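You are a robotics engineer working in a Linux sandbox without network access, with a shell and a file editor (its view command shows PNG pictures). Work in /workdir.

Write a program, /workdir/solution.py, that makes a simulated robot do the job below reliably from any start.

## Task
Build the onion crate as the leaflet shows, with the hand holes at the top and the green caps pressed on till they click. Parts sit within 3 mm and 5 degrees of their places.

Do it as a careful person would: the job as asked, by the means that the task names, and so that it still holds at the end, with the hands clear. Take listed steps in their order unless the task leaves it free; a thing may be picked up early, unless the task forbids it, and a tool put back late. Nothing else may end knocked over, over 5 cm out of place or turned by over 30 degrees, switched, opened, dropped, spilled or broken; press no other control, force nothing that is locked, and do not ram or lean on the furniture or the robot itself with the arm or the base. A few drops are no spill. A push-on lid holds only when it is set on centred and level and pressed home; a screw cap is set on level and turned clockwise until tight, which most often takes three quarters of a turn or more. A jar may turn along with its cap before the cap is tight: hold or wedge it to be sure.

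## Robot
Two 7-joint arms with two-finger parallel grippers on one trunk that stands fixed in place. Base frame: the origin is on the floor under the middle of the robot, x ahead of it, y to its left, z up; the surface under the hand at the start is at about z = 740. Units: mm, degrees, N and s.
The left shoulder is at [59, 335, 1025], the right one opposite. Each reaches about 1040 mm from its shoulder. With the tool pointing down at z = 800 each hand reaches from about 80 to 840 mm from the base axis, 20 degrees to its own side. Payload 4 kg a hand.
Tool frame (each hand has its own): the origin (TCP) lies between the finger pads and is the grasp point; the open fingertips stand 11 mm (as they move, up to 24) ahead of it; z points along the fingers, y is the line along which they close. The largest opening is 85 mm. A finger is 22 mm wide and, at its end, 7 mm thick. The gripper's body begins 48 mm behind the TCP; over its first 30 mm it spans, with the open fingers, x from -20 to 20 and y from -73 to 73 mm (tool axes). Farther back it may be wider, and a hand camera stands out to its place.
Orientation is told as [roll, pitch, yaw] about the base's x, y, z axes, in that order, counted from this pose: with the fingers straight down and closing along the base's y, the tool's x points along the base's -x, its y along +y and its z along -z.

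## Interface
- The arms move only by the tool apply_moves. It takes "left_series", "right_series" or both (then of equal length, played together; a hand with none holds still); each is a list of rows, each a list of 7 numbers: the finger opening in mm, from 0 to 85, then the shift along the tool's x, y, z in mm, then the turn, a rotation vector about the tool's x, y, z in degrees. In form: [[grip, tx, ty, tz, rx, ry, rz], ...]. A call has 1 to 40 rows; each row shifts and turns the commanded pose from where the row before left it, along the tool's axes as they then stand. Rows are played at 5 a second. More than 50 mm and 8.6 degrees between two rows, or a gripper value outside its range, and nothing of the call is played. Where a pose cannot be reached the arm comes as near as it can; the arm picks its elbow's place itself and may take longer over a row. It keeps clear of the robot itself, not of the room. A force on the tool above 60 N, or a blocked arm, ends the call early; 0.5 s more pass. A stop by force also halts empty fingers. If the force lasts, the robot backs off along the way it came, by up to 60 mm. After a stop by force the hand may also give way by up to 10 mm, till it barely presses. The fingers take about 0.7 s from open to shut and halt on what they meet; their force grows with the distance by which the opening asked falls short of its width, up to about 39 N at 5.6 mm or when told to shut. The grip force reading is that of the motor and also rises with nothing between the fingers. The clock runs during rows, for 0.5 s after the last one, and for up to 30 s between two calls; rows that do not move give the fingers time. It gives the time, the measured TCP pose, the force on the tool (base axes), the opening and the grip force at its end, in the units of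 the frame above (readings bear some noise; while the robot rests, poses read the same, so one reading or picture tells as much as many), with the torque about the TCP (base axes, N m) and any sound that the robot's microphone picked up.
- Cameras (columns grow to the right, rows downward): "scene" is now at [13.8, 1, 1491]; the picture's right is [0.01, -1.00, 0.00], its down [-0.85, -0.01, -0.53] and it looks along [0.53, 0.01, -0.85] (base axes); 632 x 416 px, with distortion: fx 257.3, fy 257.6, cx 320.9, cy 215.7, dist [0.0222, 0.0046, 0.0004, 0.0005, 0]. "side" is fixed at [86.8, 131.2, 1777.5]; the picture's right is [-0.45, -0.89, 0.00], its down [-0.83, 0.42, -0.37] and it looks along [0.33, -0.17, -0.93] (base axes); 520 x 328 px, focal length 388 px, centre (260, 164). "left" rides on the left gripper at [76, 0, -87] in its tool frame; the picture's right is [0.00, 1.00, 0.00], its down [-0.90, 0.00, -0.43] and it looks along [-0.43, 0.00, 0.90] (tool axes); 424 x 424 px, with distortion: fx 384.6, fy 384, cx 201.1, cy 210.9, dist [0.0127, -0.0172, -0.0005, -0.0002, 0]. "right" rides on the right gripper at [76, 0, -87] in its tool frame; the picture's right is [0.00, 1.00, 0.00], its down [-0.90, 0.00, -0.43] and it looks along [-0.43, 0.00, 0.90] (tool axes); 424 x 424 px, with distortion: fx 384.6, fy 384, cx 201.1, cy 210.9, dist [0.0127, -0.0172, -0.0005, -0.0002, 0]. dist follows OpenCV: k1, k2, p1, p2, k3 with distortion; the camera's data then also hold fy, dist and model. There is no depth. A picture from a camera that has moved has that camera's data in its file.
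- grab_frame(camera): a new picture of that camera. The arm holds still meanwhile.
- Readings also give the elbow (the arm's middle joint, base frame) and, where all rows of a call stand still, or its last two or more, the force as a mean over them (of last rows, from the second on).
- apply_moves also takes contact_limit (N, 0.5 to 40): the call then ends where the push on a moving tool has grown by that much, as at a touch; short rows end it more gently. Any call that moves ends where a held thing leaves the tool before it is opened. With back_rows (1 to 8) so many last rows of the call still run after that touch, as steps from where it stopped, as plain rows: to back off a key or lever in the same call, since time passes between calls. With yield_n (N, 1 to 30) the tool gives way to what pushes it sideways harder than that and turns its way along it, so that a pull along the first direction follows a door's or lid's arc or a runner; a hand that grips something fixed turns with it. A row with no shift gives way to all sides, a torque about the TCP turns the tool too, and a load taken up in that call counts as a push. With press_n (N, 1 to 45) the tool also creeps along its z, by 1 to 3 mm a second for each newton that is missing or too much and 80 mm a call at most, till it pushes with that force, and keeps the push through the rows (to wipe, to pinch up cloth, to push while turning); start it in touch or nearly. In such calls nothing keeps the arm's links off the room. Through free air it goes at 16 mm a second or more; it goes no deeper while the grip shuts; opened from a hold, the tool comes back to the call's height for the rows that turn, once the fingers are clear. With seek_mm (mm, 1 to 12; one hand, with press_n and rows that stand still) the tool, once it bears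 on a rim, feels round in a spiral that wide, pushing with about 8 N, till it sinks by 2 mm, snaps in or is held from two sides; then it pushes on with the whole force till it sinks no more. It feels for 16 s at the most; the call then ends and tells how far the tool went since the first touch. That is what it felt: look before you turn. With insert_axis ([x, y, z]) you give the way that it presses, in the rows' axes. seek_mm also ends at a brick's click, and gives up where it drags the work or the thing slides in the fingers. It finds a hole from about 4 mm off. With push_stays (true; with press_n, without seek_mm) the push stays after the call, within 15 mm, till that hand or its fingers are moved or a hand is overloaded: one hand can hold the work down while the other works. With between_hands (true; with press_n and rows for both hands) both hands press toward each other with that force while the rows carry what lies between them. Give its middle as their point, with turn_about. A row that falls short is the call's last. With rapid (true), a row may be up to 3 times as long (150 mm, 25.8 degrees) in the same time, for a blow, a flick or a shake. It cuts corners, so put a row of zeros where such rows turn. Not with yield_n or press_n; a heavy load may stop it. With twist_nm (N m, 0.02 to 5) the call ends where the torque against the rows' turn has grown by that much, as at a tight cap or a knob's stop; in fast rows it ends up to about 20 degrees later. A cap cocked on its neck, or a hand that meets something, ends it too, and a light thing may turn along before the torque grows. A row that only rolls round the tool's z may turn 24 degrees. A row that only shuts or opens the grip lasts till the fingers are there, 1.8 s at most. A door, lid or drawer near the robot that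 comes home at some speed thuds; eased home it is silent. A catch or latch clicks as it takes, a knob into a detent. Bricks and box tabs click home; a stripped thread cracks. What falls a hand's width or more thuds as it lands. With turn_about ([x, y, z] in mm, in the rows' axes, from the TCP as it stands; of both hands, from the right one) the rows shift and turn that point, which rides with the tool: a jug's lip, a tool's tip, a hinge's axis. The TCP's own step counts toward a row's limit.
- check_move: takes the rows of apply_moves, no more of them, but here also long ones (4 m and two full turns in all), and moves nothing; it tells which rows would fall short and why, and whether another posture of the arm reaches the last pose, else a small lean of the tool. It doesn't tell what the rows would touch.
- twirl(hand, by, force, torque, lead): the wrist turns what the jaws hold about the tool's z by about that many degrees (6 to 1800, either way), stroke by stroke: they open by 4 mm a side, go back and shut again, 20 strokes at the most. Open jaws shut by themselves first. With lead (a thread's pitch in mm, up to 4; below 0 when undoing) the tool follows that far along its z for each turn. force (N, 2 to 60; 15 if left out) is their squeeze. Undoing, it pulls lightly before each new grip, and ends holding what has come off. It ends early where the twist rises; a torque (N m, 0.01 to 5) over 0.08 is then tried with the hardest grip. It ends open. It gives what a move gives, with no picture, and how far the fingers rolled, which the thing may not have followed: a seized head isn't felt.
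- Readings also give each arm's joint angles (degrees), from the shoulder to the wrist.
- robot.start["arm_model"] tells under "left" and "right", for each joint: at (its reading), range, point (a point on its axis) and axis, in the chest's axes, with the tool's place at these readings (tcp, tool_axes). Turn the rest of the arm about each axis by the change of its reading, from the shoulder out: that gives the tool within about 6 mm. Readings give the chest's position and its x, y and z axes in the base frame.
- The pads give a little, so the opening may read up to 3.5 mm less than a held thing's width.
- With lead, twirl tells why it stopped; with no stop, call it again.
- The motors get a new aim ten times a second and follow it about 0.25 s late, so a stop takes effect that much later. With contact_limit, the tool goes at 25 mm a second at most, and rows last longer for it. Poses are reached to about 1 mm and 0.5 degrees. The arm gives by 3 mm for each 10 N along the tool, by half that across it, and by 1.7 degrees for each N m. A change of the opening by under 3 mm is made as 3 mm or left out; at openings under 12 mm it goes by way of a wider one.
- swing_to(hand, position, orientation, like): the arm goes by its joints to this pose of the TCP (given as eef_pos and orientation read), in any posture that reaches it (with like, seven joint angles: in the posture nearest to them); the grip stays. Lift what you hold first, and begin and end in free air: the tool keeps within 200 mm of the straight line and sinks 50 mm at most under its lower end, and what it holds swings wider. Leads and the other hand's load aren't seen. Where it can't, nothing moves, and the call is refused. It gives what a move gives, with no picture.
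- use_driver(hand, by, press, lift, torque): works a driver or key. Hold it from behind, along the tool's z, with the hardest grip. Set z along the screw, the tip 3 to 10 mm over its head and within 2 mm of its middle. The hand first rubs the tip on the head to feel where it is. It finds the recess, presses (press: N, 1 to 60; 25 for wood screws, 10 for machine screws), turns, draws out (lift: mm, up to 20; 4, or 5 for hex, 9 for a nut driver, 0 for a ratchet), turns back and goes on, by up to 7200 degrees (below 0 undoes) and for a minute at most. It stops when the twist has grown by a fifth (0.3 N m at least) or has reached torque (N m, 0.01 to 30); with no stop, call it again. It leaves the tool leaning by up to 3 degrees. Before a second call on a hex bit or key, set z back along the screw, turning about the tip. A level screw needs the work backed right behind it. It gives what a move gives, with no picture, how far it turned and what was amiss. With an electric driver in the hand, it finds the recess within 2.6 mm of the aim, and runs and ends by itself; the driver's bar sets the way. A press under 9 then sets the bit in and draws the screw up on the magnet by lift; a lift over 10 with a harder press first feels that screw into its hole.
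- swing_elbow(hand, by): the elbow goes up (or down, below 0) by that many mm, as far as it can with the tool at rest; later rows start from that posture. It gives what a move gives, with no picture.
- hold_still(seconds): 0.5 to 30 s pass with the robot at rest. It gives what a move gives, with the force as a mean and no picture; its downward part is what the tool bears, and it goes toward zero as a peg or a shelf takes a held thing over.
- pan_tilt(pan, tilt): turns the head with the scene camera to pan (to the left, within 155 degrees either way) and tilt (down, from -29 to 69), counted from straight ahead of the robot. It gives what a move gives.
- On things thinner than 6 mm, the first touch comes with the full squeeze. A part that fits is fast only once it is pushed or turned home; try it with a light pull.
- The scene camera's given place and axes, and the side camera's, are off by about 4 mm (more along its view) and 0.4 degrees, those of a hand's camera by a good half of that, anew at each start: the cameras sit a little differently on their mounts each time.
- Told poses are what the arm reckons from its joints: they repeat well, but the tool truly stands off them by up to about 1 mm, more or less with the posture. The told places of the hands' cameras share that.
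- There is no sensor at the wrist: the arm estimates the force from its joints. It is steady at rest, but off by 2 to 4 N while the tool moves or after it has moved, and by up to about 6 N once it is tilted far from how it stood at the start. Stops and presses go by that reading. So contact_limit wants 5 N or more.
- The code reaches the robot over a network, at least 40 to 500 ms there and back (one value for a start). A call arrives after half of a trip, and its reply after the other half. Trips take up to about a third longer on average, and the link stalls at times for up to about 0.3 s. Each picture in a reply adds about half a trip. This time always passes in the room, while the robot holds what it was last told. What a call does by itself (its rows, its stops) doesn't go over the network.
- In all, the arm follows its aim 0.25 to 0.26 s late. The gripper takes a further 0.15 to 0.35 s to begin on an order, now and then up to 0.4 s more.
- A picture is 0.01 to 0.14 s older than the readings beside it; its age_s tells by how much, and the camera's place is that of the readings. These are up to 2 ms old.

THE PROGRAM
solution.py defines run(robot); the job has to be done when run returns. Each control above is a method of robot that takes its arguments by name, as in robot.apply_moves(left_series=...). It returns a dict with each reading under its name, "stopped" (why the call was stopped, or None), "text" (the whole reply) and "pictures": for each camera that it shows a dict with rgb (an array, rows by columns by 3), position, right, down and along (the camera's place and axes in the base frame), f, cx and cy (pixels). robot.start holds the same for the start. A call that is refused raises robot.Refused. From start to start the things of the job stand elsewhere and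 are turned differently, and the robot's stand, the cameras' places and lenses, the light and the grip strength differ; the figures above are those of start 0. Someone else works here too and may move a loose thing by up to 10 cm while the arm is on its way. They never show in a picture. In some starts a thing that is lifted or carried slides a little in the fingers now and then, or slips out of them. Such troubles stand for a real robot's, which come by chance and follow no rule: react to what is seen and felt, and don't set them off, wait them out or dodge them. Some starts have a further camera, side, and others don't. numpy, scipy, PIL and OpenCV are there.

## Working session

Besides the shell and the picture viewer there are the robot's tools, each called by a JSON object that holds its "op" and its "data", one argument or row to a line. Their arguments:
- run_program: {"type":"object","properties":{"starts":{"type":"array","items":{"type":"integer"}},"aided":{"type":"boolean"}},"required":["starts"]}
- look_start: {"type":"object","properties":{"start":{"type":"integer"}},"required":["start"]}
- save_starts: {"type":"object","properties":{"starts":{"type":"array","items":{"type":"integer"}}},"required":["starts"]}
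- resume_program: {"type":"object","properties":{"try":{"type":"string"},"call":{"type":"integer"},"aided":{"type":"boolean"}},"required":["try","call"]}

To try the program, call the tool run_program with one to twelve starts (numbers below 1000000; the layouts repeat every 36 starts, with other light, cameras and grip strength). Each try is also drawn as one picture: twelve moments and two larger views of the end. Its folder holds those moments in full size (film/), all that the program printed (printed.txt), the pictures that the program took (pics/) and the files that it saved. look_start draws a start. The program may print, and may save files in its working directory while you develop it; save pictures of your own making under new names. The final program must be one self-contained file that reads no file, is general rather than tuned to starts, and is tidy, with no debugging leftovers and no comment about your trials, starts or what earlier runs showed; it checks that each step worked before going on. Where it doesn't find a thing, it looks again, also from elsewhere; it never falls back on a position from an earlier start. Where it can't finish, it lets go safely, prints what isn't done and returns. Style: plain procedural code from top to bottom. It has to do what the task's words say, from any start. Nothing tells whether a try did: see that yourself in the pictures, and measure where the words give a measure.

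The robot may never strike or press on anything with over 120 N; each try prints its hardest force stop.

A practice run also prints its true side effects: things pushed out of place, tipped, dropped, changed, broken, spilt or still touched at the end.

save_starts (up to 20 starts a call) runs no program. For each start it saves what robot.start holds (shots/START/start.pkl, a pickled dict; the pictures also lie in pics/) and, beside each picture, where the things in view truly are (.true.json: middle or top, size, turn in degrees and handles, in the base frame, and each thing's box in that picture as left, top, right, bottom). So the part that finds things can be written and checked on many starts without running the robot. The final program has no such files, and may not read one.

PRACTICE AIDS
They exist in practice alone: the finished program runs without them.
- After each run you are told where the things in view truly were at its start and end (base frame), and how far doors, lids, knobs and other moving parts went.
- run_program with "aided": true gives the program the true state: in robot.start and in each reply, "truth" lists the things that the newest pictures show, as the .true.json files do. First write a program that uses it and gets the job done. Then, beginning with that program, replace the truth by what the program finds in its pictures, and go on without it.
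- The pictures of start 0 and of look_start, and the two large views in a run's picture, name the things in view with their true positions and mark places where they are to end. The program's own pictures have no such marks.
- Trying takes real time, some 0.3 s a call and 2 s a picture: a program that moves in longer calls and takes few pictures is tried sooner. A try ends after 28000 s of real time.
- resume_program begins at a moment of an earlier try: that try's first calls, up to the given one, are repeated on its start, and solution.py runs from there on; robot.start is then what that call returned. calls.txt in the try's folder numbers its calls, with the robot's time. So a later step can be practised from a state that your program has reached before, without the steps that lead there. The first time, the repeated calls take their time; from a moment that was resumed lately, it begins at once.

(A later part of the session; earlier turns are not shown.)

```bash
cd /workdir && cat src/e_job.py src/f_take.py
```

```text
# ---------------------------------------------------------------- getting to know the table

def resting(part, across=3.0, turn=2.0):
    """A body for a part that stands on something: it can only have shifted and turned level."""
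    return body([part], frame(middle_of(part)), (across, across, 0.02, 0.15, 0.15, turn))


def wake_up(robot):
    """Note where the arms are, and bring both into a known posture at the sides."""
    start = robot.start
    job.clear()
    job.update(robot=robot, now=start, things=[], lost=[], heard="")
    chest = from_axes(start["chest position"], start["chest axes"])
    for hand in OTHER:
        job[hand] = {"aim": measured(hand), "grip": 85, "holds": None, "correction": np.eye(4),
                     "shoulder": apply(chest, start["arm_model"][hand]["point"][1])}
    for hand in OTHER:
        swing_home(hand)


def survey(pan, tilt):
    """Find the board, the two mats with their parts, the leaflet and the caps in a scene picture."""
    job["now"] = job["robot"].pan_tilt(pan=pan, tilt=tilt)
    job.update(things=[], lost=[])
    view = look("scene")
    for kind, z, low, high in (("board", TABLE + 18, (250, -350, -90), (820, 350, 81)),
                               ("left mat", MAT, (150, 0, -27), (620, 620, 27)),
                               ("right mat", MAT, (230, -620, -27), (700, 0, 27))):
        pose, score = find_by_colour(view, kind, z, low, high)
        log(kind, step_of(pose), score)  #DEV
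        if score < 0.6:
            raise Setback(f"the {kind} was not found")
        job[kind] = new_part(kind, pose)
        job[kind]["parts"] = [new_part(name, pose @ place) for name, place in LAID_OUT.get(kind, [])]
        job["things"] += [job[kind]] + job[kind]["parts"]
    x, y = job["board"]["pose"][:2, 3]
    pose, _ = find_by_colour(view, "leaflet", TABLE, (x + 60, y - 250, -27), (x + 350, y + 250, 27))
    job["leaflet"] = new_part("leaflet", pose @ LEAFLET_LEAN)
    job["things"].append(job["leaflet"])
    note_caps(view)


def loose(kind):
    return [thing for thing in job["things"] if thing["kind"] == kind and not thing.get("placed")]


def crate_parts():
    return [job["board"]] + [thing for thing in job["things"] if thing.get("placed")]


def forget(part):
    job["things"][:] = others_than(part)


def others_than(part):
    return [thing for thing in job["things"] if thing is not part]


def lose(part):
    """A loose part is no longer where it was thought to be."""
    if part["kind"] == "cap":
        part["seen"] = False
    elif not part.get("placed") and not is_among(part, job["lost"]):
        forget(part)
        job["lost"].append(part)
        part["losses"] = part.get("losses", 0) + 1


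def note_caps(view):
    """Add the caps that a picture shows and that aren't known yet."""
    for spot in green_spots(view):
        known = [middle_of(cap) for cap in job["things"] if cap["kind"] == "cap"]
        if all(norm(np.cross(middle - spot, unit(spot - view["pose"][:3, 3]))) > 20 for middle in known):
            job["things"].append(new_part("cap", cap_pose(spot, UP)))


def calibrate(hand):
    """Look at the hand's own mat from several sides, to place its parts and the camera on its mount."""
    park(OTHER[hand])
    mat = job[hand + " mat"]
    target = np.mean([middle_of(part) for part in mat["parts"]], axis=0)
    together = body([mat] + mat["parts"], frame(target), (15, 15, 0, 0, 0, 3))
    mount = body([], None, (2.5, 2.5, 3.5, 0.3, 0.3, 0.3))
    for roll, aside in ((120, 0), (85, 50), (20, -60), (-50, 60), (-125, -50)):
        poses = [aimed_at(target, 310, yaw, (0, 0)) @ frame((0, aside, 0)) for yaw in range(0, 360, 5)]
        pose = min(poses, key=lambda p: abs(posture(hand, p)["roll"] + SIDE[hand] * roll))
        if posture(hand, pose)["strain"] > 1 or not travel(hand, raised(pose, underside(hand)), rest=3):
            continue
        view = look(hand)
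        mount["members"].append(view), mount["start"].append(view["told"])
        move_body(mount, mount["step"])
        if len(mount["members"]) == 1:
            search([view], together, (22, 22, 0, 0, 0, 3), 5.0)
            search([view], together, (4, 4, 0, 0, 0, 1), 2.0)
        fit(mount["members"], [together, mount], reaches=(7, 5, 3.5, 2.5))
        log(hand, roll, job["now"][hand + "_joint angles"], mount["step"], together["step"], np.array([p["found"] for p in mat["parts"]]))  #DEV
    if len(mount["members"]) < 2 or share_found(mat["parts"]) < 0.6:
        raise Setback(f"the parts on the {hand} mat were not found")
    fit(mount["members"], [mount] + [resting(part, 1.0, 1.0) for part in mat["parts"]], reaches=(3.5, 2.5, 2.5))
    job[hand]["correction"] = frame(mount["step"][:3], mount["step"][3:])
    for part in mat["parts"]:
        part["home"] = part["pose"]
    log(hand, mount["step"], np.array([p["found"] for p in mat["parts"]]))  #DEV
    keep("cal_" + hand, mount["members"])  #DEV


def inspect_cap(cap):
    """Look at a cap from all round, to see where it lies and which way up.
    It counts as seen if it was in the middle of the pictures, and is forgotten if it is gone."""
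    views = views_round(middle_of(cap), 300, 42)
    others = [middle_of(thing) for thing in others_than(cap) if thing["kind"] == "cap"]
    middle = greenest_point(views, middle_of(cap), others)
    keep("cap", views)  #DEV
    if middle is None:
        return forget(cap)
    cap.update(seen=norm(middle - middle_of(cap)) < 45, pose=cap_pose(middle, UP))
    locate(views, [cap], frame(middle), (2, 2, 1.5, 0, 0, 0), (6, 6, 6, 0, 0, 0), 0.85)
    middle = middle_of(cap)
    axis = cap_axis(views, middle)
    if axis[2] < 0.99:
        cap["pose"] = cap_pose(middle, axis)
        fit(views, [body([cap], frame(middle), (1, 1, 1, 5, 5, 5))], reaches=(2.5, 2.5))
        axis = cap["pose"][:3, 2]
        cap["pose"] = cap_pose(middle_of(cap), axis if axis[2] > -0.98 else -UP)
    log("cap", middle_of(cap), "tilt", angle_between(cap["pose"][:3, 2], UP), cap["pose"][:3, 2], cap["found"])  #DEV


# ---------------------------------------------------------------- choosing a grasp

def grip(axes, width, gap, points, depth, lifts):
    """A way to hold a part: the axes along which the fingers may close, the part's width there, the
    opening that goes round it, the points that they may grip as (cost, x, z), how far the fingertips
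    go past such a point, and by how much the grip may be shallower where there is no room."""
    return {"axes": axes, "width": width, "gap": gap, "points": points, "depth": depth, "lifts": lifts}


def either_side(z, *alongs):
    return [((x / 45) ** 2, x, z) for x in sorted({sign * along for along in alongs for sign in (1, -1)})]


POST_POINTS = [(0, 0, 82), (1.5, 0, 55), (2, 0, 25), (3, 0, 96), (3, 0, 7)]
GRIPS = {
    "post": [grip([X, Y], 24, 42, POST_POINTS, 19.5, (0, 6, 12, 18)),
             grip([X, Y], 24, 31, [(cost + 2, x, z) for cost, x, z in POST_POINTS], 4, (0, 5, 8, 11))],
    "end board": [grip([Y], 7, 26, either_side(78, 0, 12, 24, 36, 46), 20, (0, 8, 16, 24)),
                  grip([Z], 66, 73, either_side(33, 0, 8), 2.2, (0, 1, 2)),
                  grip([Z], 16, 23, either_side(94, 0, 8), 2.2, (0, 1, 2)),
                  grip([Y], 7, 22, [(3, 0, 20), (3, 40, 20), (3, -40, 20), (3, 40, 51), (3, -40, 51)], 12, (0, 8, 16))],
    "slat": [grip([Y], 7, 18, either_side(16, 0, 15, 30, 50, 85), 12, (0, 4, 8, 12, 17)),
             grip([Z], 27, 37, either_side(17, 0, 25, 52), 2.2, (0, 1, 2)),
             grip([Z], 34, 40, either_side(17, 89), 2.2, (0, 1, 2))],
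    "rail": [grip([Y], 26, 34, either_side(5, 0, 20, 50, 75, 108), 9, (0, 2, 4, 6, 8)),
             grip([Z], 10, 20, either_side(5, 0, 40, 75), 11, (0, 4, 8, 13))],
    "cap": [grip([level(0, 0, 0, a)[:3, 0] for a in range(0, 180, 15)], 24, 36, [(0, 0, 11.5)], 8, (0, 2, 4, 6)),
            grip([frame(turn=(a, 0, 0))[:3, 1] for a in range(15, 180, 15)], 25, 38, [(2, 0, 11.5)], 8, (0, 2, 4, 6, 8))],
}
USUAL_HAND = {"post": "right", "end board": "right", "slat": "left", "rail": "left", "cap": "right"}


def between_fingers(y):
    """The way up that passes between fingers which close along y."""
    return unit(UP - y * y[2])


def grasps_of(part, grips):
    """Tool poses for gripping a part as it lies, each with a cost for leaning and being off its middle.
    A leaning finger's corner goes no deeper than an upright finger's tip."""
    for how in grips:
        for axis, sign in itertools.product(how["axes"], (1, -1)):
            y = sign * part["pose"][:3, :3] @ axis
            up = between_fingers(y)
            leans = range(-60, 61, 5 if part["kind"] == "cap" and part["pose"][2, 2] < 0.9 else 10)
            for lean, (cost, x, z) in itertools.product(leans if abs(y[2]) < 0.72 else (), how["points"]):
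                corner = how["depth"] * np.cos(np.radians(lean)) + 11 * np.sin(np.radians(abs(lean)))
                point = apply(part["pose"], (x, 0, z)) + up * max(corner - max(how["depth"], 10 * (how["depth"] > 5)), 0)
                tool = from_axes(point, [np.cross(up, y), y, -up]) @ frame(turn=(0, lean, 0))
                yield cost + (lean / 30) ** 2 + 10 * abs(y[2]), how, tool @ frame(Z * (how["depth"] - fingertip(how["width"])))


def reach_strain(hand, pose, points):
    return max(posture(hand, tool)["strain"] for tool in (pose, raised(pose, points)))


def ways_to_carry(hand, parts, goals, count=6, grips=None):
    """The best ways to take one of these parts to a goal, within reach and touching nothing.

    goals(part, grasp) lists where a part may go when it is held so, as (cost, pose).
    """
    choices = []
    for part in parts:
        for cost, how, pick in grasps_of(part, grips or GRIPS[part["kind"]]):
            grasp = inv(part["pose"]) @ pick
            points = np.vstack([box_corners(hand_boxes(how["gap"])), load_points(part["kind"], inv(grasp))])
            strain = reach_strain(hand, pick, points)
            for extra, goal in goals(part, grasp) if strain < 1 else ():
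                put = goal @ grasp
                put_strain = reach_strain(hand, put, points) if put[2, 2] < -0.3 else 1
                if put_strain < 1:
                    choices.append({"cost": cost + extra + 2 * (strain ** 2 + put_strain ** 2), "part": part,
                                    "how": how, "pick": pick, "goal": goal, "points": points})
    ways = []
    for way in sorted(choices, key=lambda way: way["cost"])[:600]:
        if len(ways) >= count and way["cost"] > ways[count - 1]["cost"]:
            break
        if find_room(way):
            ways = sorted(ways + [way], key=lambda way: way["cost"])
    return ways[:count]


def find_room(way):
    """Settle on the deepest grip at which the hand touches nothing, neither taking nor putting."""
    part, how = way["part"], way["how"]
    for lift in how["lifts"]:
        pick = shifted(way["pick"], lift * between_fingers(way["pick"][:3, 1]))
        grasp = inv(part["pose"]) @ pick
        room = min(clearance(pose @ grasp, gap, others_than(part))
                   for pose in (part["pose"], way["goal"]) for gap in (how["gap"], how["width"]))
        if min(room, clearance(pick, how["gap"], [part])) > 1.2:
            way.update(pick=pick, grasp=grasp, cost=way["cost"] + max(0.5 - room / 10, 0) + lift / 30)
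            way["room"] = round(float(room), 1), lift  #DEV
            return True
    return False


# ---------------------------------------------------------------- taking a part, and letting it go

def steer(hand, tool, wanted, gain=1.0):
    """The pose to ask for, so that the tool, now truly at one pose, comes to the wanted one."""
    job[hand]["aim"] = tool
    return stepped(tool, gain * step_of(inv(tool) @ wanted))


def backed_off(tool, distance):
    return shifted(tool, distance * between_fingers(tool[:3, 1]))


def hover_over(hand, way):
    """Open the hand high over a part; the other hand makes way if need be."""
    hover = raised(backed_off(way["pick"], 50), box_corners(hand_boxes(60)))
    if arms_apart(hand, hover, job[OTHER[hand]]["aim"]) < 80:
        park(OTHER[hand])
    job[hand]["grip"] = 60
    return travel(hand, hover)


def can_carry(hand, way):
    put = way["goal"] @ way["grasp"]
    return can_reach(hand, [way["pick"]] + thinned(over_the_top(hand, way["pick"], put, way["points"], way["part"])) + [put])


def confirm_place(hand, part, span):
    """See that a part lies where it is thought to, and place it exactly. Returns the tool's true pose."""
    view = look(hand)
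    turn = 0 if part["kind"] == "cap" else 1
    before = part["pose"]  #DEV
    found = locate([view], [part], frame(middle_of(part)), (2, 2, 0.02, 0.1, 0.1, turn),
                   (span, span, 0, 0, 0, 5 * turn), 0.8)
    log("take", part["kind"], step_of(inv(before) @ part["pose"]), "found", found, int(part["shown"]), "lag", step_of(inv(job[hand]["aim"]) @ view["tool"])[:3], truth_near(part["kind"], middle_of(part)))  #DEV
    keep("take_" + part["kind"], [view])  #DEV
    if found < (0.35 if part["kind"] == "cap" else 0.55):
        lose(part)
        raise Setback(f"the {part['kind']} is not where it was")
    return view["tool"]


def grip_part(hand, way):
    """Look at a part from just above it, then go round it and shut the fingers."""
    part, how = way["part"], way["how"]
    job[hand].update(grip=min(how["gap"] + 14, 85), gap=how["gap"], width=how["width"])
    if not move(hand, [backed_off(way["pick"], 45)], rest=3):
        raise Setback(f"the hand did not get to the {part['kind']}")
    tool = confirm_place(hand, part, 8)
    pick = steer(hand, tool, part["pose"] @ way["grasp"])
    job[hand]["grip"] = how["gap"]
    move(hand, [backed_off(pick, 42)], rest=3)
    arrived = move(hand, [pick], contact_limit=10)
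    if not arrived and norm((job[hand]["aim"] - pick)[:3, 3]) < 4:
        arrived = move(hand, [backed_off(job[hand]["aim"], 1)])
    if arrived:
        set_grip(hand, 0)
    if how.get("any width"):
        job[hand]["width"] = max(opening(hand), 7)
    log("gripped", arrived, opening(hand), job["now"][hand + "_ft_force"])  #DEV
    if not arrived or not is_holding(hand):
        let_go(hand)
        lose(part)
        raise Setback(f"the fingers did not close on the {part['kind']}")


def note_grip(hand, part, grasp, origin):
    job[hand].update({"holds": part, "as gripped": inv(grasp), "in hand": inv(grasp), "origin": origin})


def take(hand, way):
    """Grip a part and lift it out of its place. A cap's seat in the fingers shows best while it still stands."""
    part, grasp = way["part"], way["grasp"]
    grip_part(hand, way)
    if part["kind"] == "cap":
        view = look(hand)
        part["pose"] = shifted(part["pose"], -view["tool"][:3, 1] * apply(inv(view["tool"]), middle_of(part))[1])
        fit([view], [body([part], frame(middle_of(part)), (0.5, 0.5, 0, 0, 0, 0))], reaches=(4, 3, 2.5))
        grasp = inv(part["pose"]) @ view["tool"]
        log("   in fingers", step_of(inv(way["grasp"]) @ grasp), part["found"])  #DEV
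        keep("gripped_cap", [view])  #DEV
    note_grip(hand, part, grasp, part["pose"])
    move_by(hand, UP * 24, stride=8)


def push_down(hand, distance, force):
    """Move down till the push has grown by this force, and tell how far the tool truly went."""
    before = measured(hand)
    arrived = move_by(hand, -UP * distance, stride=5 if distance > 35 else 2, rest=1, contact_limit=force)
    log("  push", distance, force, "-" if arrived else "stopped", measured(hand)[:3, 3] - before[:3, 3], job["now"][hand + "_ft_force"])  #DEV
    return before[2, 3] - measured(hand)[2, 3]


def let_go(hand):
    """Open the fingers a little, and go straight up."""
    job[hand]["holds"] = None
    set_grip(hand, job[hand]["gap"])
    move(hand, [backed_off(job[hand]["aim"], 42)], stride=14)
    job[hand]["grip"] = 60
    rise(hand)


def put_back(hand):
    """Set what is left in the fingers down where it came from; it has to be looked for again."""
    part = job[hand]["holds"]
    part["pose"] = measured(hand) @ job[hand]["in hand"]
    if opening(hand) > 2.5:
        job[hand]["width"] = opening(hand)
        travel(hand, raised(job[hand]["origin"] @ inv(job[hand]["in hand"]), underside(hand)), rest=2)
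        part["pose"] = job[hand]["origin"]
        push_down(hand, (job[hand]["aim"] @ job[hand]["in hand"])[2, 3] - part["pose"][2, 3] + 3, 7)
    let_go(hand)
    lose(part)
```

```bash
cd /workdir && cat src/g_put.py src/z_run.py
```

```text
# ---------------------------------------------------------------- putting a part in

def crate_body(across=3.0, turn=1.0):
    return body(crate_parts(), job["board"]["pose"], (across, across, 0, 0, 0, turn))


def watcher_body(view):
    """The two arms don't quite agree on where things are, so the idle hand's picture may shift a little."""
    return body([view], shifted(job["board"]["pose"], UP * 50), (1.5, 1.5, 0.7, 0.15, 0.15, 0.2))


def seated(seat):
    return job["board"]["pose"] @ seat


def watch(hand, slot, others, aside=0):
    """Bring the idle hand's camera to where it sees a part go in, across the crate's corner."""
    board = job["board"]["pose"]
    target = apply(seated(slot["seats"][0]), SHAPES[slot["kind"]]["middle"]) + UP * slot["entry"] * 0.7

    def misfit(sight):
        x, y, z = sight @ board[:3, :3]
        wanted = {"end board": 30, "slat": 60, "rail": 60}.get(slot["kind"], 45) + aside
        across, down = np.degrees(np.arctan2(abs(y), abs(x))), np.degrees(np.arcsin(-z))
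        return ((across - wanted) / 40) ** 2 + ((down - 28) / 25) ** 2 + max(SIDE[hand] * sight[1] + 0.3, 0)

    job[hand]["grip"] = 85
    return go_to_view(hand, target, 340, misfit, others)


def look_at_crate(hand):
    """Pictures from both hands, with the crate placed anew in them; none if it is no longer there."""
    views = [look(hand), look(OTHER[hand])]
    if job[hand]["holds"] is not None:
        job[hand]["holds"]["pose"] = views[0]["tool"] @ job[hand]["in hand"]
    crate, watcher, results = crate_body(), watcher_body(views[1]), []
    for span in (0, 4, 12):
        move_body(crate, np.zeros(6))
        move_body(watcher, np.zeros(6))
        if span:
            search(views[:1], crate, (span, span, 0, 0, 0, span / 4), 2)
        move_body(watcher, -best_step(views[1:], crate_parts(), watcher["about"], (7, 7, 0, 0, 0, 0), 2))
        fit(views, [crate, watcher], reaches=(3, 2.5, 2.5))
        results.append((share_found(crate_parts()) - span / 300, crate["step"], watcher["step"]))
        if results[-1][0] > 0.82:
            break
    share, crate_step, watcher_step = max(results, key=lambda result: result[0])
    log("  crate", crate_step[[0, 1, 5]], share, len(results), int(job["board"]["shown"]), watcher_step[:3])  #DEV
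    if share <= 0.55: keep("nocrate", views)  #DEV
    move_body(crate, crate_step * (share > 0.55))
    move_body(watcher, watcher_step)
    return views if share > 0.55 else []


def locate_in_fingers(hand, views):
    """Find the held part in pictures, the hand's own first; it may have slid or turned between the pads.
    Returns a body for fitting it further."""
    part, tool = job[hand]["holds"], views[0]["tool"]
    y, up = tool[:3, 1], between_fingers(tool[:3, 1])
    about = from_axes(apply(tool, (0, 0, 5)), [np.cross(y, up), y, up])
    spread, spans, moves = (1.5, 0.6, 1.5, 0.2, 1.5, 0.2), (10, 0, 30, 0, 14, 0), (1, 0, 1, 0, 1, 0)
    if part["kind"] == "cap":
        spread, spans, moves = (0.1, 0.3, 1.5, 0, 0, 0), (0, 0, 8, 0, 0, 0), 0
    slide = step_of(job[hand]["in hand"] @ inv(job[hand]["as gripped"])) * moves
    part["pose"] = stepped(tool, slide) @ job[hand]["as gripped"]
    locate(views, [part], about, spread, spans)
    return body([part], about, np.array(spread) * (1, 1, 1, 0.5, 1, 0.5))


def locate_over_crate(hand):
    """Measure where the held part is against the crate. Returns the tool's true pose, or None."""
    part, views = job[hand]["holds"], look_at_crate(hand)
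    if not views:
        return None
    before = part["pose"]  #DEV
    held = locate_in_fingers(hand, views)
    fit(views, [crate_body(1, 0.3), watcher_body(views[1]), held], reaches=(2.5, 2.5))
    job[hand]["in hand"] = inv(views[0]["tool"]) @ part["pose"]
    log("  held", step_of(inv(held["about"]) @ part["pose"] @ inv(before) @ held["about"]), "f", part["found"], int(part["shown"]), truth_near(part["kind"], middle_of(part)))  #DEV
    keep("held_" + part["kind"], views)  #DEV
    return views[0]["tool"]


def offsets(part, pose):
    """How far the part stands sideways, and how high, at its worst, from where it would be at that pose."""
    form = SHAPES[part["kind"]]
    points = np.array([(0, 0, 0), form["middle"]]) if part["kind"] == "cap" else box_corners(form["bounds"])
    off = apply(part["pose"], points) - apply(pose, points)
    return norm(off[:, :2], axis=1).max(), off[:, 2].max()


def line_up(hand, slot, seat):
    """Bring the held part just over its seat, correcting by the pictures till it is true."""
    part = job[hand]["holds"]
    for attempt in range(6):
        tool = locate_over_crate(hand)
        if tool is None:
            return False
        wanted = shifted(seated(seat), UP * (slot["entry"] + 4))
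        aside, above = offsets(part, wanted)
        log("  off", step_of(inv(wanted) @ part["pose"]), aside)  #DEV
        if above < 8 and aside < 0.55 + 0.2 * attempt:
            return True
        if clearance(seated(seat) @ inv(job[hand]["in hand"]), opening(hand), others_than(part)) <= 0:
            return False
        aim = steer(hand, tool, wanted @ inv(job[hand]["in hand"]), 0.65 if aside < 2 and above < 8 else 1.0)
        move(hand, [shifted(aim, UP * max(job[hand]["aim"][2, 3] - aim[2, 3], 6))], stride=20)
        move(hand, [aim], stride=20, rest=2, contact_limit=12)
    return False


def lower(hand, slot, seat):
    """Lower the held part, looking again where it may have caught. Returns whether it went in.
    A slat or a cap that has caught would only turn in the fingers, so it isn't pushed on."""
    part = job[hand]["holds"]
    short = offsets(part, seated(seat))[1]
    for most, force in {"slat": [(14, 8), (150, 8), (150, 16)], "cap": [(150, 7)]}.get(part["kind"], [(150, 8), (150, 16)]):
        short -= push_down(hand, min(short + force / 3, most), force)
        log("down short", short)  #DEV
        if short < 4:
            return True
        if force > 8 or part["kind"] != "post":
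            if locate_over_crate(hand) is None:
                return False
            aside, short = offsets(part, seated(seat))
            log("then", aside, short, step_of(inv(seated(seat)) @ part["pose"]))  #DEV
            if short < 4 or short > slot["entry"] - 3 or aside > 4:
                return short < 4 and aside < 4
    return False


def insert(hand, slot, seat):
    """Line the held part up and lower it into its seat, anew if it catches. Returns whether it went in."""
    part, bias = job[hand]["holds"], np.zeros(3)
    for side in (1, -1, 0):
        if not line_up(hand, slot, shifted(seat, bias)):
            return False
        if lower(hand, slot, seat):
            return True
        drift = apply(inv(job["board"]["pose"]), part["pose"][:3, 3]) - seat[:3, 3]
        bias = np.clip(bias - 0.7 * drift, -1, 1) * (1, 1, 0)
        if part["kind"] == "cap":
            bias = 1.5 * side * np.cross(job[hand]["aim"][:3, 1], UP) @ job["board"]["pose"][:3, :3]
        lowest = apply(part["pose"], SHAPES[part["kind"]]["outline"])[:, 2].min()
        clear = apply(seated(seat), SHAPES[part["kind"]]["outline"])[:, 2].min() + slot["entry"] + 6
        move_by(hand, UP * max(clear - lowest, 4), stride=10)
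    return False


def press(hand, force):
    """Push down firmly, then ease off."""
    aim = job[hand]["aim"]
    went = push_down(hand, 0.8 * force, force)
    move(hand, [shifted(aim, UP * (1.5 - went))], stride=5)


def has_clicked():
    return "snap" in job["heard"] or "click" in job["heard"]


def choose_seat(hand, slots):
    """The best of these slots, and its seat, for the held part as it now sits in the fingers."""
    part, choices = job[hand]["holds"], []
    for slot in slots:
        for seat in slot["seats"]:
            put = seated(seat) @ inv(job[hand]["in hand"])
            strain = reach_strain(hand, put, underside(hand))
            if strain < 1 and put[2, 2] < -0.3 and clearance(put, opening(hand), others_than(part)) > 0:
                choices.append((strain - put[2, 2], slot, seat))
    if not choices:
        raise Setback(f"the {part['kind']} cannot be put in as it sits in the fingers")
    return min(choices, key=lambda choice: choice[0])[1:]


def put_in(hand, slots, slot=None, seat=None):
    """Put the held part into a slot, or else into the best of these. Returns the slot."""
    part = job[hand]["holds"]
    job["heard"] = ""
    for aside in (0, -25, 25, -10):
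        if seat is None:
            park(hand)
            find_crate(OTHER[hand])
            slot, seat = choose_seat(hand, slots)
            put = seated(seat) @ inv(job[hand]["in hand"])
            watch(OTHER[hand], slot, [put, raised(put, underside(hand))], aside)
        above = raised(seated(seat) @ inv(job[hand]["in hand"]), underside(hand))
        if travel(hand, above, rest=2) and insert(hand, slot, seat):
            for force in (28, 38) if part["kind"] == "cap" else (14,):
                if not has_clicked() or part["kind"] != "cap":
                    press(hand, force)
            let_go(hand)
            confirm_seated(hand, part, seat)
            return slot
        seat = None
    raise Setback(f"the {part['kind']} would not go in")


def confirm_seated(hand, part, seat):
    """See that a part that was let go sits home, and press it down if it stands proud. A cap has to click."""
    is_cap = part["kind"] == "cap"
    for attempt in range(4):
        part["pose"] = seated(seat)
        if is_cap and has_clicked():
            return part.update(placed=True)
        views = look_at_crate(hand)
        if not views:
            break
        part["pose"] = seated(seat)
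        found = locate(views, [part], part["pose"], (1, 1, 2) + (0.05 if is_cap else 0.7,) * 3, (2, 2, 14, 0, 0, 0), 0.75)
        tell_which_way_round(views, part, -10 if part.get("stray") else 10)
        aside, above = offsets(part, seated(seat))
        log("placed", step_of(inv(seated(seat)) @ part["pose"]), found, aside, above, job["heard"], truth_near(part["kind"], middle_of(part)))  #DEV
        keep("placed_" + part["kind"], views)  #DEV
        is_there = found > 0.35 and aside < 2.5 and abs(above) < 4.5 if is_cap else found > 0.5 and aside < 6
        if is_there and not is_cap and above < 2.2:
            return part.update(placed=True, pose=seated(seat))
        if not is_there or attempt == 3:
            break
        tap_down(hand, part, 40 if is_cap else 22)
    lose(part)
    raise Setback(f"the {part['kind']} is not in its seat")


def touching_poses(hand, point, things):
    """Poses in which the shut fingertips touch a point and none of these things, the easiest first."""
    poses = [tool_pose(point, yaw, (0, lean)) @ frame((11 * np.sign(lean), 0, -fingertip(0)))
             for yaw in range(0, 360, 30) for lean in range(-45, 46, 15)]
    poses = [pose for pose in poses if posture(hand, pose)["strain"] < 1 and clearance(pose, 0, things) > 0]
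    return sorted(poses, key=lambda pose: posture(hand, pose)["strain"] + 10 * pose[2, 2])


def touch(hand, pose):
    """Bring the shut fingertips down on what lies at a pose."""
    job[hand].update(grip=0, gap=0)
    if not travel(hand, shifted(pose, UP * 25), rest=3):
        return False
    move(hand, [steer(hand, look(hand)["tool"], shifted(pose, UP * 20))], rest=2)
    return push_down(hand, 50, 7) < 45


def tap_down(hand, part, force):
    """Press on a part's top with the shut fingertips."""
    top = apply(part["pose"], (0, 0, SHAPES[part["kind"]]["bounds"][:, 5].max()))
    for pose in touching_poses(hand, top, others_than(part))[:3]:
        if touch(hand, pose):
            press(hand, force)
            break
    let_go(hand)


# ---------------------------------------------------------------- the job

def leaflet_steps():
    """The leaflet's steps in order. Each has slots: a kind of part, the poses on the board in which
    it sits right, and how far above them it enters."""
    def slot(kind, x, y, z, yaws, entry):
        return {"kind": kind, "seats": [level(x, y, z, yaw) for yaw in yaws], "entry": entry}

    steps = [[slot("post", x, y, 0, [180 + 90 * k], TENON) for k, (x, y) in enumerate(CORNERS)],
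             [slot("end board", x, 0, 0, (90, 270), POST_HEIGHT) for x in (105, -105)]]
    steps += [[slot("slat", 0, y, z, (0, 180), POST_HEIGHT - z) for y in (65, -65)] for z in (0, 34, 68)]
    steps.append([slot("rail", 0, y, POST_HEIGHT, (0, 180), PIN_HEIGHT) for y in (65, -65)])
    steps.append([slot("cap", x, y, POST_HEIGHT + 10, range(0, 360, 30), PIN_HEIGHT - 10) for x, y in CORNERS])
    return steps


def upright_caps():
    """A cap that stands ready, in a list: it is searched for, and turned over, if need be."""
    for attempt in range(12):
        if not loose("cap"):
            search_for_caps()
        cap = min(loose("cap"), key=lambda cap: (not cap.get("seen"), middle_of(cap)[1]), default=None)
        if cap is None:
            break
        if not cap.get("seen"):
            inspect_cap(cap)
        elif cap["pose"][2, 2] > 0.9:
            return [cap]
        elif not make_ready(cap):
            break
    return []


def already_filled(parts, slots):
    """The slot in which one of these parts has come to sit right by itself; or None."""
    for part, slot in itertools.product(parts, slots):
        for seat in slot["seats"]:
            aside, above = offsets(part, seated(seat))
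            if aside < 3.5 and above < 2.2:
                part.update(placed=True, pose=seated(seat))
                return slot
    return None


def carry_directly(parts, slots):
    """Take one of these parts and put it into a slot, the nearest if that can be done. Returns the slot."""
    usual = USUAL_HAND[slots[0]["kind"]]
    for hand in (usual, OTHER[usual]):
        for slot in sorted(slots, key=lambda slot: norm(seated(slot["seats"][0])[:3, 3] - job[hand]["shoulder"])):
            for way in ways_to_carry(hand, parts, lambda part, grasp: [(0, seated(seat)) for seat in slot["seats"]]):
                log("WAY", hand, slot["kind"], way["cost"], "room", way["room"], "grasp", way["grasp"][:3, 3], yaw_and_lean(way["grasp"])[1], "rolls", int(posture(hand, way["pick"])["roll"]), int(posture(hand, way["goal"] @ way["grasp"])["roll"]))  #DEV
                put = way["goal"] @ way["grasp"]
                path = [put] + over_the_top(hand, way["pick"], put, way["points"], way["part"])[::-2]
                if hover_over(hand, way) and watch(OTHER[hand], slot, path) and can_carry(hand, way):
                    seat = inv(job["board"]["pose"]) @ way["goal"]
                    take(hand, way)
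                    return put_in(hand, slots, slot, seat)
    return None


def carry_by_both_hands(parts, slots):
    """Pick a fallen part up as it lies and pass it to the other hand, which puts it in. Returns the slot."""
    usual = USUAL_HAND[slots[0]["kind"]]
    for hand in (OTHER[usual], usual):
        for given in ways_to_carry(hand, parts, leaving_room, 12):
            for taken in ways_to_take_over(OTHER[hand], given, slots)[:3]:
                park(OTHER[hand])
                meeting = meeting_pose(hand, given, taken)
                if meeting is not None:
                    log("PASS", hand, given["cost"], given["room"], given["grasp"][:3, 3], given["how"]["width"], "taker", taken["cost"], taken["room"], taken["grasp"][:3, 3], yaw_and_lean(taken["grasp"])[1])  #DEV
                    if hover_over(hand, given) and can_carry(hand, dict(given, goal=meeting)):
                        take(hand, given)
                        hand_over(hand, taken, meeting)
                        return put_in(OTHER[hand], slots)
    return None


def is_at_the_crate(part):
    wire = apply(inv(job["board"]["pose"]) @ part["pose"], SHAPES[part["kind"]]["wire"])
    return distance_to_boxes(wire * (1, 1, 0), SHAPES["board"]["boxes"]) < 15


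def carry(parts, slots):
    return carry_directly(parts, slots) or carry_by_both_hands([part for part in parts if part["kind"] in WOODEN], slots)


def move_first(parts):
    """Bring one of these parts into a better place, if there is a way, and then start afresh."""
    for part in parts:
        if make_ready(part):
            raise Setback(f"the {part['kind']} had to be moved first")


def add_part(slots):
    """Fill one of these slots, with a part that has gone astray if there is one. Returns the slot."""
    kind = slots[0]["kind"]
    if len(crate_parts()) > 1 and overreach(job["board"]["pose"]) > 25:
        draw_crate_nearer()
    parts = upright_caps() if kind == "cap" else loose(kind)
    strays = [part for part in parts if part.get("stray")]
    filled = already_filled(strays, slots)
    if filled is None:
        move_first(part for part in strays if part["losses"] % 3 == 0)
        filled = carry(strays, slots)
    if filled is None:
        move_first(filter(is_at_the_crate, strays))
        filled = carry([part for part in parts if not part.get("stray")], slots)
    if filled is None:
        move_first(parts if kind == "cap" else strays)
        for part in parts:
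            lose(part)
        raise Setback(f"no {kind} could be taken as it lay")
    return filled


def empty_hands():
    for hand in OTHER:
        if job[hand]["holds"] is not None:
            park(OTHER[hand])
            put_back(hand)
    for hand in OTHER:
        park(hand)
    return True


def fill_a_slot(slots, afresh):
    """One attempt at a step. After a setback the hands are emptied and everything is found anew."""
    if afresh:
        empty_hands()
        find_crate("left")
        find_lost(slots)
    return add_part(slots)


def get_ready(pan, tilt):
    survey(pan, tilt)
    calibrate("right")
    calibrate("left")
    find_crate("left")
    return True


def parts_amiss():
    """The kinds of the parts that were put in, but that pictures from all round don't show in their seats."""
    views = views_round(middle_of(job["board"]) + 70 * UP, 400, 35)
    if not views:
        raise Setback("the crate could not be looked over")
    parts = [part for part in crate_parts() if part["kind"] in WOODEN]
    fit(views, [crate_body()])
    fit(views, [body([part], frame(middle_of(part)), (0.5,) * 6) for part in parts], reaches=(2.5, 2.5))
    log("inspect", [(part["kind"][0], round(float(part["found"]), 2), int(part["shown"])) for part in parts])  #DEV
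    keep("inspect", views)  #DEV
    return [part["kind"] for part in parts if part["shown"] > 150 and part["found"] < 0.35]


def persist(action, attempts):
    """Do something with each set of arguments in turn, till it works. Returns its result, or None."""
    for arguments in attempts:
        try:
            return action(*arguments)
        except (Setback, job["robot"].Refused, ValueError, IndexError, cv2.error) as setback:
            print("Setback:", setback)
            log("SETBACK", setback, "" if isinstance(setback, Setback) else "TRACE " + __import__("traceback").format_exc())  #DEV
    return None


def run(robot):
    wake_up(robot)
    steps = leaflet_steps()
    ready = persist(get_ready, [(0, 56), (10, 50), (-10, 62)])
    steps = resume(steps)  #DEV
    while ready and steps:
        checkpoint(steps)  #DEV
        filled = persist(fill_a_slot, [(steps[0], attempt > 0) for attempt in range(10)])
        if filled is None:
            break
        steps[0] = [slot for slot in steps[0] if slot is not filled]
        steps = [slots for slots in steps if slots]
    missing = [f"{len(slots)} x {slots[0]['kind']}" for slots in steps] or persist(parts_amiss, [()] * 2)
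    persist(empty_hands, [()] * 3)
    print("Not done: " + ", ".join(missing) if missing else "The crate is built.")
```

```bash
cd /workdir && cat src/h_more.py src/dev.py
```

```text
# ---------------------------------------------------------------- turning a cap the right way up

def cap_goals(tilts):
    """Goals for setting a cap down on the empty post rack, between its holes, at one of these tilts.
    A lying cap is to point to the right, from where the hand can lean best."""
    spots = apply(job["right mat"]["pose"], [(0, y, 17) for y in (-64, 0, 64)])

    def goals(part, grasp):
        spin = level(0, 0, 0, np.degrees(np.arctan2(grasp[0, 1], grasp[1, 1] + 1e-6)))
        turns = [(tilt, frame(turn=(0, sign * tilt, 0)) @ spin @ frame(-SHAPES["cap"]["middle"]))
                 for tilt in tilts for sign in (1, -1)]
        for tilt, turned in turns if tilts[0] or abs(grasp[2, 1]) < 0.2 else ():
            lean = angle_between((turned @ grasp)[:3, 2], -UP)
            heights = apply(turned @ grasp, box_corners(hand_boxes(36)))[:, 2]
            height = max(13, 2 - heights[:8].min(), -14 - heights.min())
            for spot, yaw in itertools.product(spots, range(0, 360, 30)) if lean < 62 and height < 19 else ():
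                goal = level(*(spot + UP * height), yaw) @ turned
                misfit = (angle_between(goal[:3, 2] * (1, 1, 0), (0.6, -1, 0)) / 20) ** 2 if tilts[0] else (tilt / 15) ** 2
                yield misfit + (lean / 30) ** 2 + (height - 13) / 5, goal

    return goals


def turn_cap(cap):
    """Set a cap down upright, or else so that it can be turned upright next time. Returns whether that was tried."""
    for tilts in ((0, 12, 24), (106,), (90, 135, 180)):
        for hand in ("right", "left"):
            for way in ways_to_carry(hand, [cap], cap_goals(tilts)):
                log("turn", hand, way["cost"], way["room"], "leans", yaw_and_lean(way["pick"])[1], yaw_and_lean(way["goal"] @ way["grasp"])[1], "to", way["goal"][:3, 3], way["goal"][:3, 2])  #DEV
                park(OTHER[hand])
                if hover_over(hand, way) and can_carry(hand, way):
                    take(hand, way)
                    travel(hand, shifted(way["goal"] @ way["grasp"], UP * 8))
                    push_down(hand, 10, 6)
                    let_go(hand)
                    cap.update(pose=way["goal"], seen=False)
                    return True
    return False


# ---------------------------------------------------------------- passing a part from hand to hand

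def leaving_room(part, grasp):
    """As a goal, the place where a part lies; with a cost for gripping it where the other hand should."""
    _, x, z = min(GRIPS[part["kind"]][0]["points"])
    return [(3 * max(1 - norm(grasp[[0, 2], 3] - (x, z)) / 45, 0), part["pose"])]


def ways_to_take_over(hand, given, slots):
    """The ways for a hand to grip a part that the other holds as given, and to put it into a slot."""
    SHAPES["hand"] = fixture(*np.vstack([hand_boxes(given["how"][key]) for key in ("width", "gap")]) + (-4, 4) * 3)
    ways = []
    for seat in (seated(seat) for slot in slots for seat in slot["seats"]):
        giver = new_part("hand", seat @ given["grasp"])
        job["things"].append(giver)
        ways += ways_to_carry(hand, [new_part(given["part"]["kind"], seat)], lambda part, grasp: [(0, seat)], 2)
        forget(giver)
    return sorted(ways, key=lambda way: way["cost"])


def meeting_pose(hand, given, taken):
    """The best pose in the air for passing a part on from this hand to the other; or None."""
    taker, choices = OTHER[hand], []
    leans, corners = range(-60, 61, 20), box_corners(hand_boxes(60))
    for x, z, yaw, lean_x, lean_y in itertools.product((350, 450), (240, 300), range(0, 360, 30), leans, leans):
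        tool = tool_pose((x, 0, TABLE + z), yaw, (lean_x, lean_y))
        other = tool @ inv(given["grasp"]) @ taken["grasp"]
        steepness, facing = max(tool[2, 2], other[2, 2]), SIDE[hand] * (other - tool)[1, 2]
        if steepness < -0.45 and facing > 0.8 and apply(tool, given["points"])[:, 2].min() > SAFE_HEIGHT:
            strain = max(posture(hand, tool)["strain"], posture(taker, other)["strain"],
                         posture(taker, other @ frame(-Z * 90))["strain"])
            if strain < 0.7:
                choices.append((3 * strain + steepness - facing, other))
    for _, other in sorted(choices, key=lambda choice: choice[0])[:8]:
        waiting = other @ frame(-Z * 90)
        leeway = [pose @ frame(turn=turn) for pose in (waiting, other) for turn in (5 * X, 5 * Y, -5 * X, -5 * Y)]
        if can_reach(taker, thinned(over_the_top(taker, job[taker]["aim"], waiting, corners)) + leeway):
            return other @ inv(taken["grasp"])
    return None


def hand_over(hand, taken, meeting):
    """Hold a part out in the air, let the other hand grip it, and let go."""
    taker, part, how = OTHER[hand], job[hand]["holds"], taken["how"]
    job[taker].update(grip=how["gap"] + 14, gap=how["gap"], width=how["width"])
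    if not travel(hand, meeting @ inv(job[hand]["in hand"]), rest=3):
        raise Setback(f"the {part['kind']} could not be held out")
    own = look(hand)
    locate_in_fingers(hand, [own])
    job[hand]["in hand"] = inv(own["tool"]) @ part["pose"]
    log("held out", step_of(inv(meeting) @ part["pose"]), part["found"], int(part["shown"]), opening(hand))  #DEV
    waiting = part["pose"] @ taken["grasp"] @ frame(-Z * 90)
    gripped = travel(taker, waiting) and move(taker, [waiting @ frame(Z * 40)], rest=3)
    if gripped:
        view = look(taker)
        before = part["pose"]  #DEV
        found = locate([view], [part], frame(middle_of(part)), (2, 2, 2, 0.5, 0.5, 0.5), (6, 6, 6, 0, 0, 0), 0.8)
        log("take over", step_of(inv(before) @ part["pose"]), found, int(part["shown"]))  #DEV
        keep("over", [view, own])  #DEV
        gripped = found > 0.5 and move(taker, [steer(taker, view["tool"], part["pose"] @ taken["grasp"])], contact_limit=10)
    if not (gripped and set_grip(taker, 0) and is_holding(taker)):
        withdraw(taker)
        raise Setback(f"the {part['kind']} could not be passed on")
    note_grip(taker, part, taken["grasp"], part["home"])
    withdraw(hand)


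def withdraw(hand):
    """Open the fingers and draw them back along their length, then go to the side."""
    job[hand]["holds"] = None
    set_grip(hand, job[hand]["gap"] + 2)
    move(hand, [job[hand]["aim"] @ frame(-Z * 90)], stride=15)
    park(hand)


# ---------------------------------------------------------------- bringing a part into the open

def pinch_across(part):
    """A grip that closes level on the edges of a slat or a rail, however that has rolled."""
    form, turn = SHAPES[part["kind"]], part["pose"][:3, :3]
    across = unit(np.cross(UP, turn[:, 0])) @ turn
    width, height = np.ptp(form["wire"] @ np.c_[across, np.cross(X, across)], axis=0)
    points = either_side(form["middle"][2], *np.linspace(0, form["outline"][:, 0].max() - 10, 5))
    how = grip([across], width, width + 6, points, height / 2 - 1, np.arange(0, height / 2 + 3, 3))
    return {**how, "any width": True}


def free_lanes(part, grasp):
    """As goals, the free places between the slats' pegs and on the post rack, for a part rolled as it is held."""
    form, roll = SHAPES[part["kind"]], np.degrees(np.arctan2(-grasp[2, 1], grasp[1, 1]))
    lanes = [job["left mat"]["pose"] @ level(80, 0, 0), job["right mat"]["pose"] @ level(0, 0, 17, 90)]
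    for lane, yaw, flip in itertools.product(lanes, (0, 180), (0, 180)):
        rolled = level(0, 0, 0, yaw) @ frame(turn=(roll + flip, 0, 0)) @ frame(-form["middle"])
        goal = lane @ shifted(rolled, -UP * apply(rolled, form["outline"])[:, 2].min())
        if (goal @ grasp)[2, 2] < 0 and not is_inside(
                new_part(part["kind"], goal), [thing for thing in others_than(part) if "mat" not in thing["kind"]], -5):
            yield 0, goal


def lay_in_the_open(part):
    """Pinch a slat or a rail as it lies and lay it down where there is room. Returns whether that was tried."""
    for hand in OTHER if part["kind"] in ("slat", "rail") else ():
        for way in ways_to_carry(hand, [part], free_lanes, 3, [pinch_across(part)]):
            log("PINCH", hand, way["cost"], way["room"], way["how"]["width"], way["grasp"][:3, 3], yaw_and_lean(way["pick"]), way["goal"][:3, 3])  #DEV
            park(OTHER[hand])
            if hover_over(hand, way) and can_carry(hand, way):
                grip_part(hand, way)
                note_grip(hand, part, way["grasp"], way["goal"])
                job[hand]["gap"] = 50
                move_by(hand, UP * 24, stride=8)
                put_back(hand)
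                return True
    return False


def shifts_into_the_open(hand, part):
    """The level shifts that a part is free to make; first those after which it can be gripped best."""
    wire = apply(part["pose"], SHAPES[part["kind"]]["wire"]) + 2 * UP
    others, choices = others_than(part), []
    for yaw in range(0, 360, 30):
        for distance in range(15, 121, 15):
            shift = level(0, 0, 0, yaw)[:3, 0] * distance
            if (wire + shift)[:, 0].min() < front_edge() - 60 or any(distance_to_boxes(
                    apply(inv(thing["pose"]), wire + shift), SHAPES[thing["kind"]]["boxes"] + (1, -1) * 3) == 0 for thing in others):
                break
            if distance % 30 == 0 or distance == 15:
                pose, part["pose"] = part["pose"], shifted(part["pose"], shift)
                ways = ways_to_carry(hand, [part], lambda moved, grasp: [(0, moved["pose"])], 6)
                part["pose"] = pose
                costs = [way["cost"] for way in ways] + [30] * (6 - len(ways))
                choices.append((np.mean(costs) + abs(distance - 90) / 50, shift))
    return [shift for _, shift in sorted(choices, key=lambda choice: choice[0])]


def ways_to_slide(hand, part):
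    """Where the shut fingertips may touch down to slide a part into the open, as (pose, lift, shift).
    They stand behind it and push, or else they lie on its top and drag it."""
    wire, middle = apply(part["pose"], SHAPES[part["kind"]]["wire"]), middle_of(part)
    shifts, touches = shifts_into_the_open(hand, part)[:8], []
    for shift in shifts:
        behind, aside = (middle - wire) @ unit(shift), (middle - wire) @ np.cross(unit(shift), UP)
        reach = behind[np.abs(aside) < 16].max()
        for floor in (2, 10):
            point = np.r_[(middle - (reach + 15) * unit(shift))[:2], wire[:, 2].min() + floor]
            touches.append((point, job["things"], 2, shift + 7 * unit(shift)))
    top = np.ptp(SHAPES[part["kind"]]["wire"], axis=0).min() / 2 * UP
    touches += [(apply(part["pose"], (x, 0, z)) + top, others_than(part), -2.5, shift)
                for shift in shifts for _, x, z in sorted(GRIPS[part["kind"]][part["kind"] == "end board"]["points"])]
    for point, things, lift, shift in touches:
        for pose in touching_poses(hand, point, things):
            path = [shifted(pose, shift * t) for t in (0.25, 0.5, 0.75, 1)]
            if all(clearance(step, 0, others_than(part)) > 0 and posture(hand, step)["strain"] < 1 for step in path):
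                yield pose, lift, shift
                break


def slide_into_the_open(part):
    """Slide a part that can't be gripped to a better place, each time in another way. Returns whether that was tried."""
    hand = "left" if middle_of(part)[1] > 0 else "right"
    ways = list(itertools.islice(ways_to_slide(hand, part), 2 * part.get("slides", 0) + 1))
    if not ways:
        return False
    pose, lift, shift = ways[-1]
    log("SLIDE", hand, part["kind"], shift, lift, pose[:3, 3] - middle_of(part), yaw_and_lean(pose))  #DEV
    part["slides"] = part.get("slides", 0) + 1
    park(OTHER[hand])
    if touch(hand, pose):
        move_by(hand, lift * UP, rest=2)
        log("   pressing", job["now"][hand + "_ft_force"], measured(hand)[:3, 3] - pose[:3, 3])  #DEV
        move_by(hand, shift, stride=5, contact_limit=18)
    let_go(hand)
    lose(part)
    return True


def make_ready(part):
    """Turn, lift or slide a part that can't be put in from how it lies. Returns whether anything was tried."""
    return (turn_cap(part) if part["kind"] == "cap" else lay_in_the_open(part)) or slide_into_the_open(part)


# ---------------------------------------------------------------- keeping the crate within reach

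def front_edge():
    """How near the robot there surely is table: as near as both mats come."""
    return max(apply(job[mat]["pose"], SHAPES[mat]["wire"])[:, 0].min() for mat in ("left mat", "right mat"))


def overreach(board):
    """By how much the crate's seats lie farther out than the hands work well."""
    corners = apply(board, [(x, y, 0) for x, y in CORNERS]) - job["right"]["shoulder"]
    sides = apply(board, [(0, 65, 0), (0, -65, 0)]) - job["left"]["shoulder"]
    return max(norm(corners[:, :2], axis=1).max() - 745, norm(sides[:, :2], axis=1).max() - 650)


def nearer_place():
    """The smallest shift of the board, clear of everything else, that brings it within reach."""
    board = job["board"]["pose"]
    others = [thing for thing in job["things"] if not is_among(thing, crate_parts())]
    wires = [apply(thing["pose"], SHAPES[thing["kind"]]["wire"]) * (1, 1, 0) + UP * (board[2, 3] - 1) for thing in others]

    def room(shift):
        back = inv(shifted(board, shift))
        return np.array([distance_to_boxes(apply(back, wire), SHAPES["board"]["boxes"]) for wire in wires])

    least = np.clip(room(np.zeros(3)) - 1, 0, [28 if thing["kind"] == "cap" else 12 for thing in others])
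    shifts = [np.array([x, y, 0.0]) for x in range(-220, 1, 10) for y in range(-100, 101, 10)]
    for shift in sorted(shifts, key=lambda s: 10 * max(overreach(shifted(board, s)), 0) + norm(s)):
        on_table = apply(shifted(board, shift), SHAPES["board"]["wire"])[:, 0].min() > front_edge()
        if on_table and all((room(shift * t) > least).all() for t in (1, 0.75, 0.5, 0.25)):
            return shift
    return np.zeros(3)


def draw_crate_nearer():
    """Slide the crate nearer by a post or an end board that already stands in it."""
    shift = nearer_place()
    log("draw", overreach(job["board"]["pose"]), shift, overreach(shifted(job["board"]["pose"], shift)))  #DEV
    handles = [part for part in crate_parts() if part["kind"] in ("post", "end board")]
    for way in ways_to_carry("right", handles if norm(shift) > 15 else [],
                             lambda part, grasp: [(0, shifted(part["pose"], shift))], 3):
        park("left")
        if hover_over("right", way) and can_reach("right", [way["pick"], shifted(way["pick"], shift)]):
            pose = way["part"]["pose"]
            grip_part("right", way)
            way["part"]["pose"], before = pose, measured("right")
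            move_by("right", shift - UP, stride=6)
            log("drawn", job["now"]["right_ft_force"], job["now"]["right_ft_torque"])  #DEV
            for part in crate_parts():
                part["pose"] = shifted(part["pose"], (measured("right") - before)[:3, 3] * (1, 1, 0))
            let_go("right")
            park("right")
            find_crate("left")
            return


def find_crate(hand):
    """Place the crate exactly from above; if it isn't there, search for it from farther up."""
    job[hand]["grip"] = 85
    for distance, span, turn, enough in ((360, 24, 5, 0.62), (480, 130, 45, 0.55), (360, 24, 5, 0.52),
                                         (520, 200, 90, 0.5), (360, 24, 5, 0.45)):
        go_to_view(hand, middle_of(job["board"]), distance, lambda sight: (1 + sight[2]) * 6)
        view = look(hand)
        crate = crate_body(200, 90)
        search([view], crate, (span, span, 0, 0, 0, turn), 5.0)
        search([view], crate, (8, 8, 0, 0, 0, 2), 2.0)
        fit([view], [crate], reaches=(4, 3, 2.5, 2.5))
        log("board", crate["step"], share_found(crate_parts()), job["board"]["shown"], step_of(job["board"]["pose"]))  #DEV
        keep("board", [view])  #DEV
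        if share_found(crate_parts()) < enough:
            move_body(crate, np.zeros(6))
        elif span < 50:
            return
    raise Setback("the crate was not found")




# ---- development hooks
import pickle, time
np.set_printoptions(precision=2, suppress=True, linewidth=200)
LOG = open("log.txt", "w")
KEPT = [0]
def log(*a):
    print("%6.1f" % job["now"]["time_s"], *[round(float(x), 2) if isinstance(x, (float, np.floating)) else x for x in a], file=LOG, flush=True)
def keep(name, views):
    KEPT[0] += 1
    slim = lambda p: {k: v for k, v in p.items() if k in ("kind", "pose", "found", "shown", "placed")}
    out = []
    for v in views:
        d = {k: x for k, x in v.items() if k not in ("image", "parts", "edge maps", "colours")}
        d["png"] = cv2.imencode(".png", np.round(v["image"] * 255).astype(np.uint8))[1]
        d["parts"] = [slim(p) for p in v["parts"]]
        out.append(d)
    pickle.dump(out, open("k%03d_%s.pkl" % (KEPT[0], name.replace(" ", "_")), "wb"))

def note_reply(hand):
    r = job["now"]
    for key in set(r) - set(job["robot"].start):
        if not any(w in key for w in ("mean force", "joints allow", "stopped in row", "truth", "stops so far")): log("   NEW", key, str(r[key])[:150])
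    if r["stopped"] and "as much as was asked" not in r["stopped"]: log("   STOP", r["stopped"][:200])
def truth_near(kind, point, reply=None):
    name = {"post": "corner post", "rail": "top rail", "cap": "ball cap", "board": "bottom board"}.get(kind, kind)
    t = [x for x in job.get("truth", []) if x["name"] == name]
    if not t: return None
    t = min(t, key=lambda x: norm(np.array(x["centre"]) - point))
    return np.array(t["centre"]) - point, t["yaw"], t["tilt"]
RESUME, DROP = None, {}
def checkpoint(steps):
    state = {k: v for k, v in job.items() if k not in ("robot", "now", "truth")}
    n = job["robot"].calls
    pickle.dump((state, steps), open("s%04d.pkl" % n, "wb"))
    log("CHECKPOINT call", n, steps[0][0]["kind"], len(steps[0]), "cpu", time.process_time())
def resume(steps):
    return job.pop("steps", steps)
class Proxy:
    def __init__(self, robot):
        self.robot, self.calls, self.start, self.Refused = robot, 0, robot.start, robot.Refused
        self.rng = np.random.default_rng(int(time.time() * 1000) % 1000003)
    def __getattr__(self, name):
        def call(**k):
            self.calls += 1
            return getattr(self.robot, name)(**k)
        return call
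    def apply_moves(self, **k):
        self.calls += 1
        hand = "left" if "left_series" in k else "right"
        rows, part = k[hand + "_series"], job[hand]["holds"]
        if part is not None and DROP and rows[0][0] == 0:
            if "drop" not in part:
                part["drop"] = self.rng.integers(*DROP.get("rows", (3, 42))) if self.rng.random() < DROP.get(part["kind"], 0) else 1e9
            if part["drop"] < len(rows) and (part["pose"][2, 3] > 880 or "contact_limit" not in k):
                n, part["drop"] = int(part["drop"]), 1e9
                wide = float(job[hand]["width"] + 8)
                on = (rows + [[0.0] * 7] * 2)[n:n + 2]
                new = rows[:n] + [[wide] + r[1:] for r in on] + [[wide] + [0.0] * 6] * 3 + [[0.0] * 7] * 4
                for first in range(0, len(new), 40):
                    r = dict(self.robot.apply_moves(**{hand + "_series": new[first:first + 40]}))
                self.calls += first // 40
                log("INJECTED drop of", part["kind"], r[hand + "_eef_pos"], "on board", apply(inv(job["board"]["pose"]), r[hand + "_eef_pos"]), r.get("heard"))
                r["stopped"] = "the held thing left the tool; the commanded pose is now the measured one"
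                return r
            part["drop"] -= len(rows) * (part["drop"] >= len(rows))
        return self.robot.apply_moves(**k)
_run = run
def run(robot):
    global wake_up, get_ready
    robot = Proxy(robot)
    if RESUME:
        def wake_up(robot):
            state, steps = pickle.load(open("/workdir/runs/%s/s%04d.pkl" % RESUME, "rb"))
            job.update(state, robot=robot, steps=steps)
            robot.calls = RESUME[1]
            robot.start = job["now"] = robot.hold_still(seconds=0.5)
        get_ready = lambda *a: True
    _run(robot)
```

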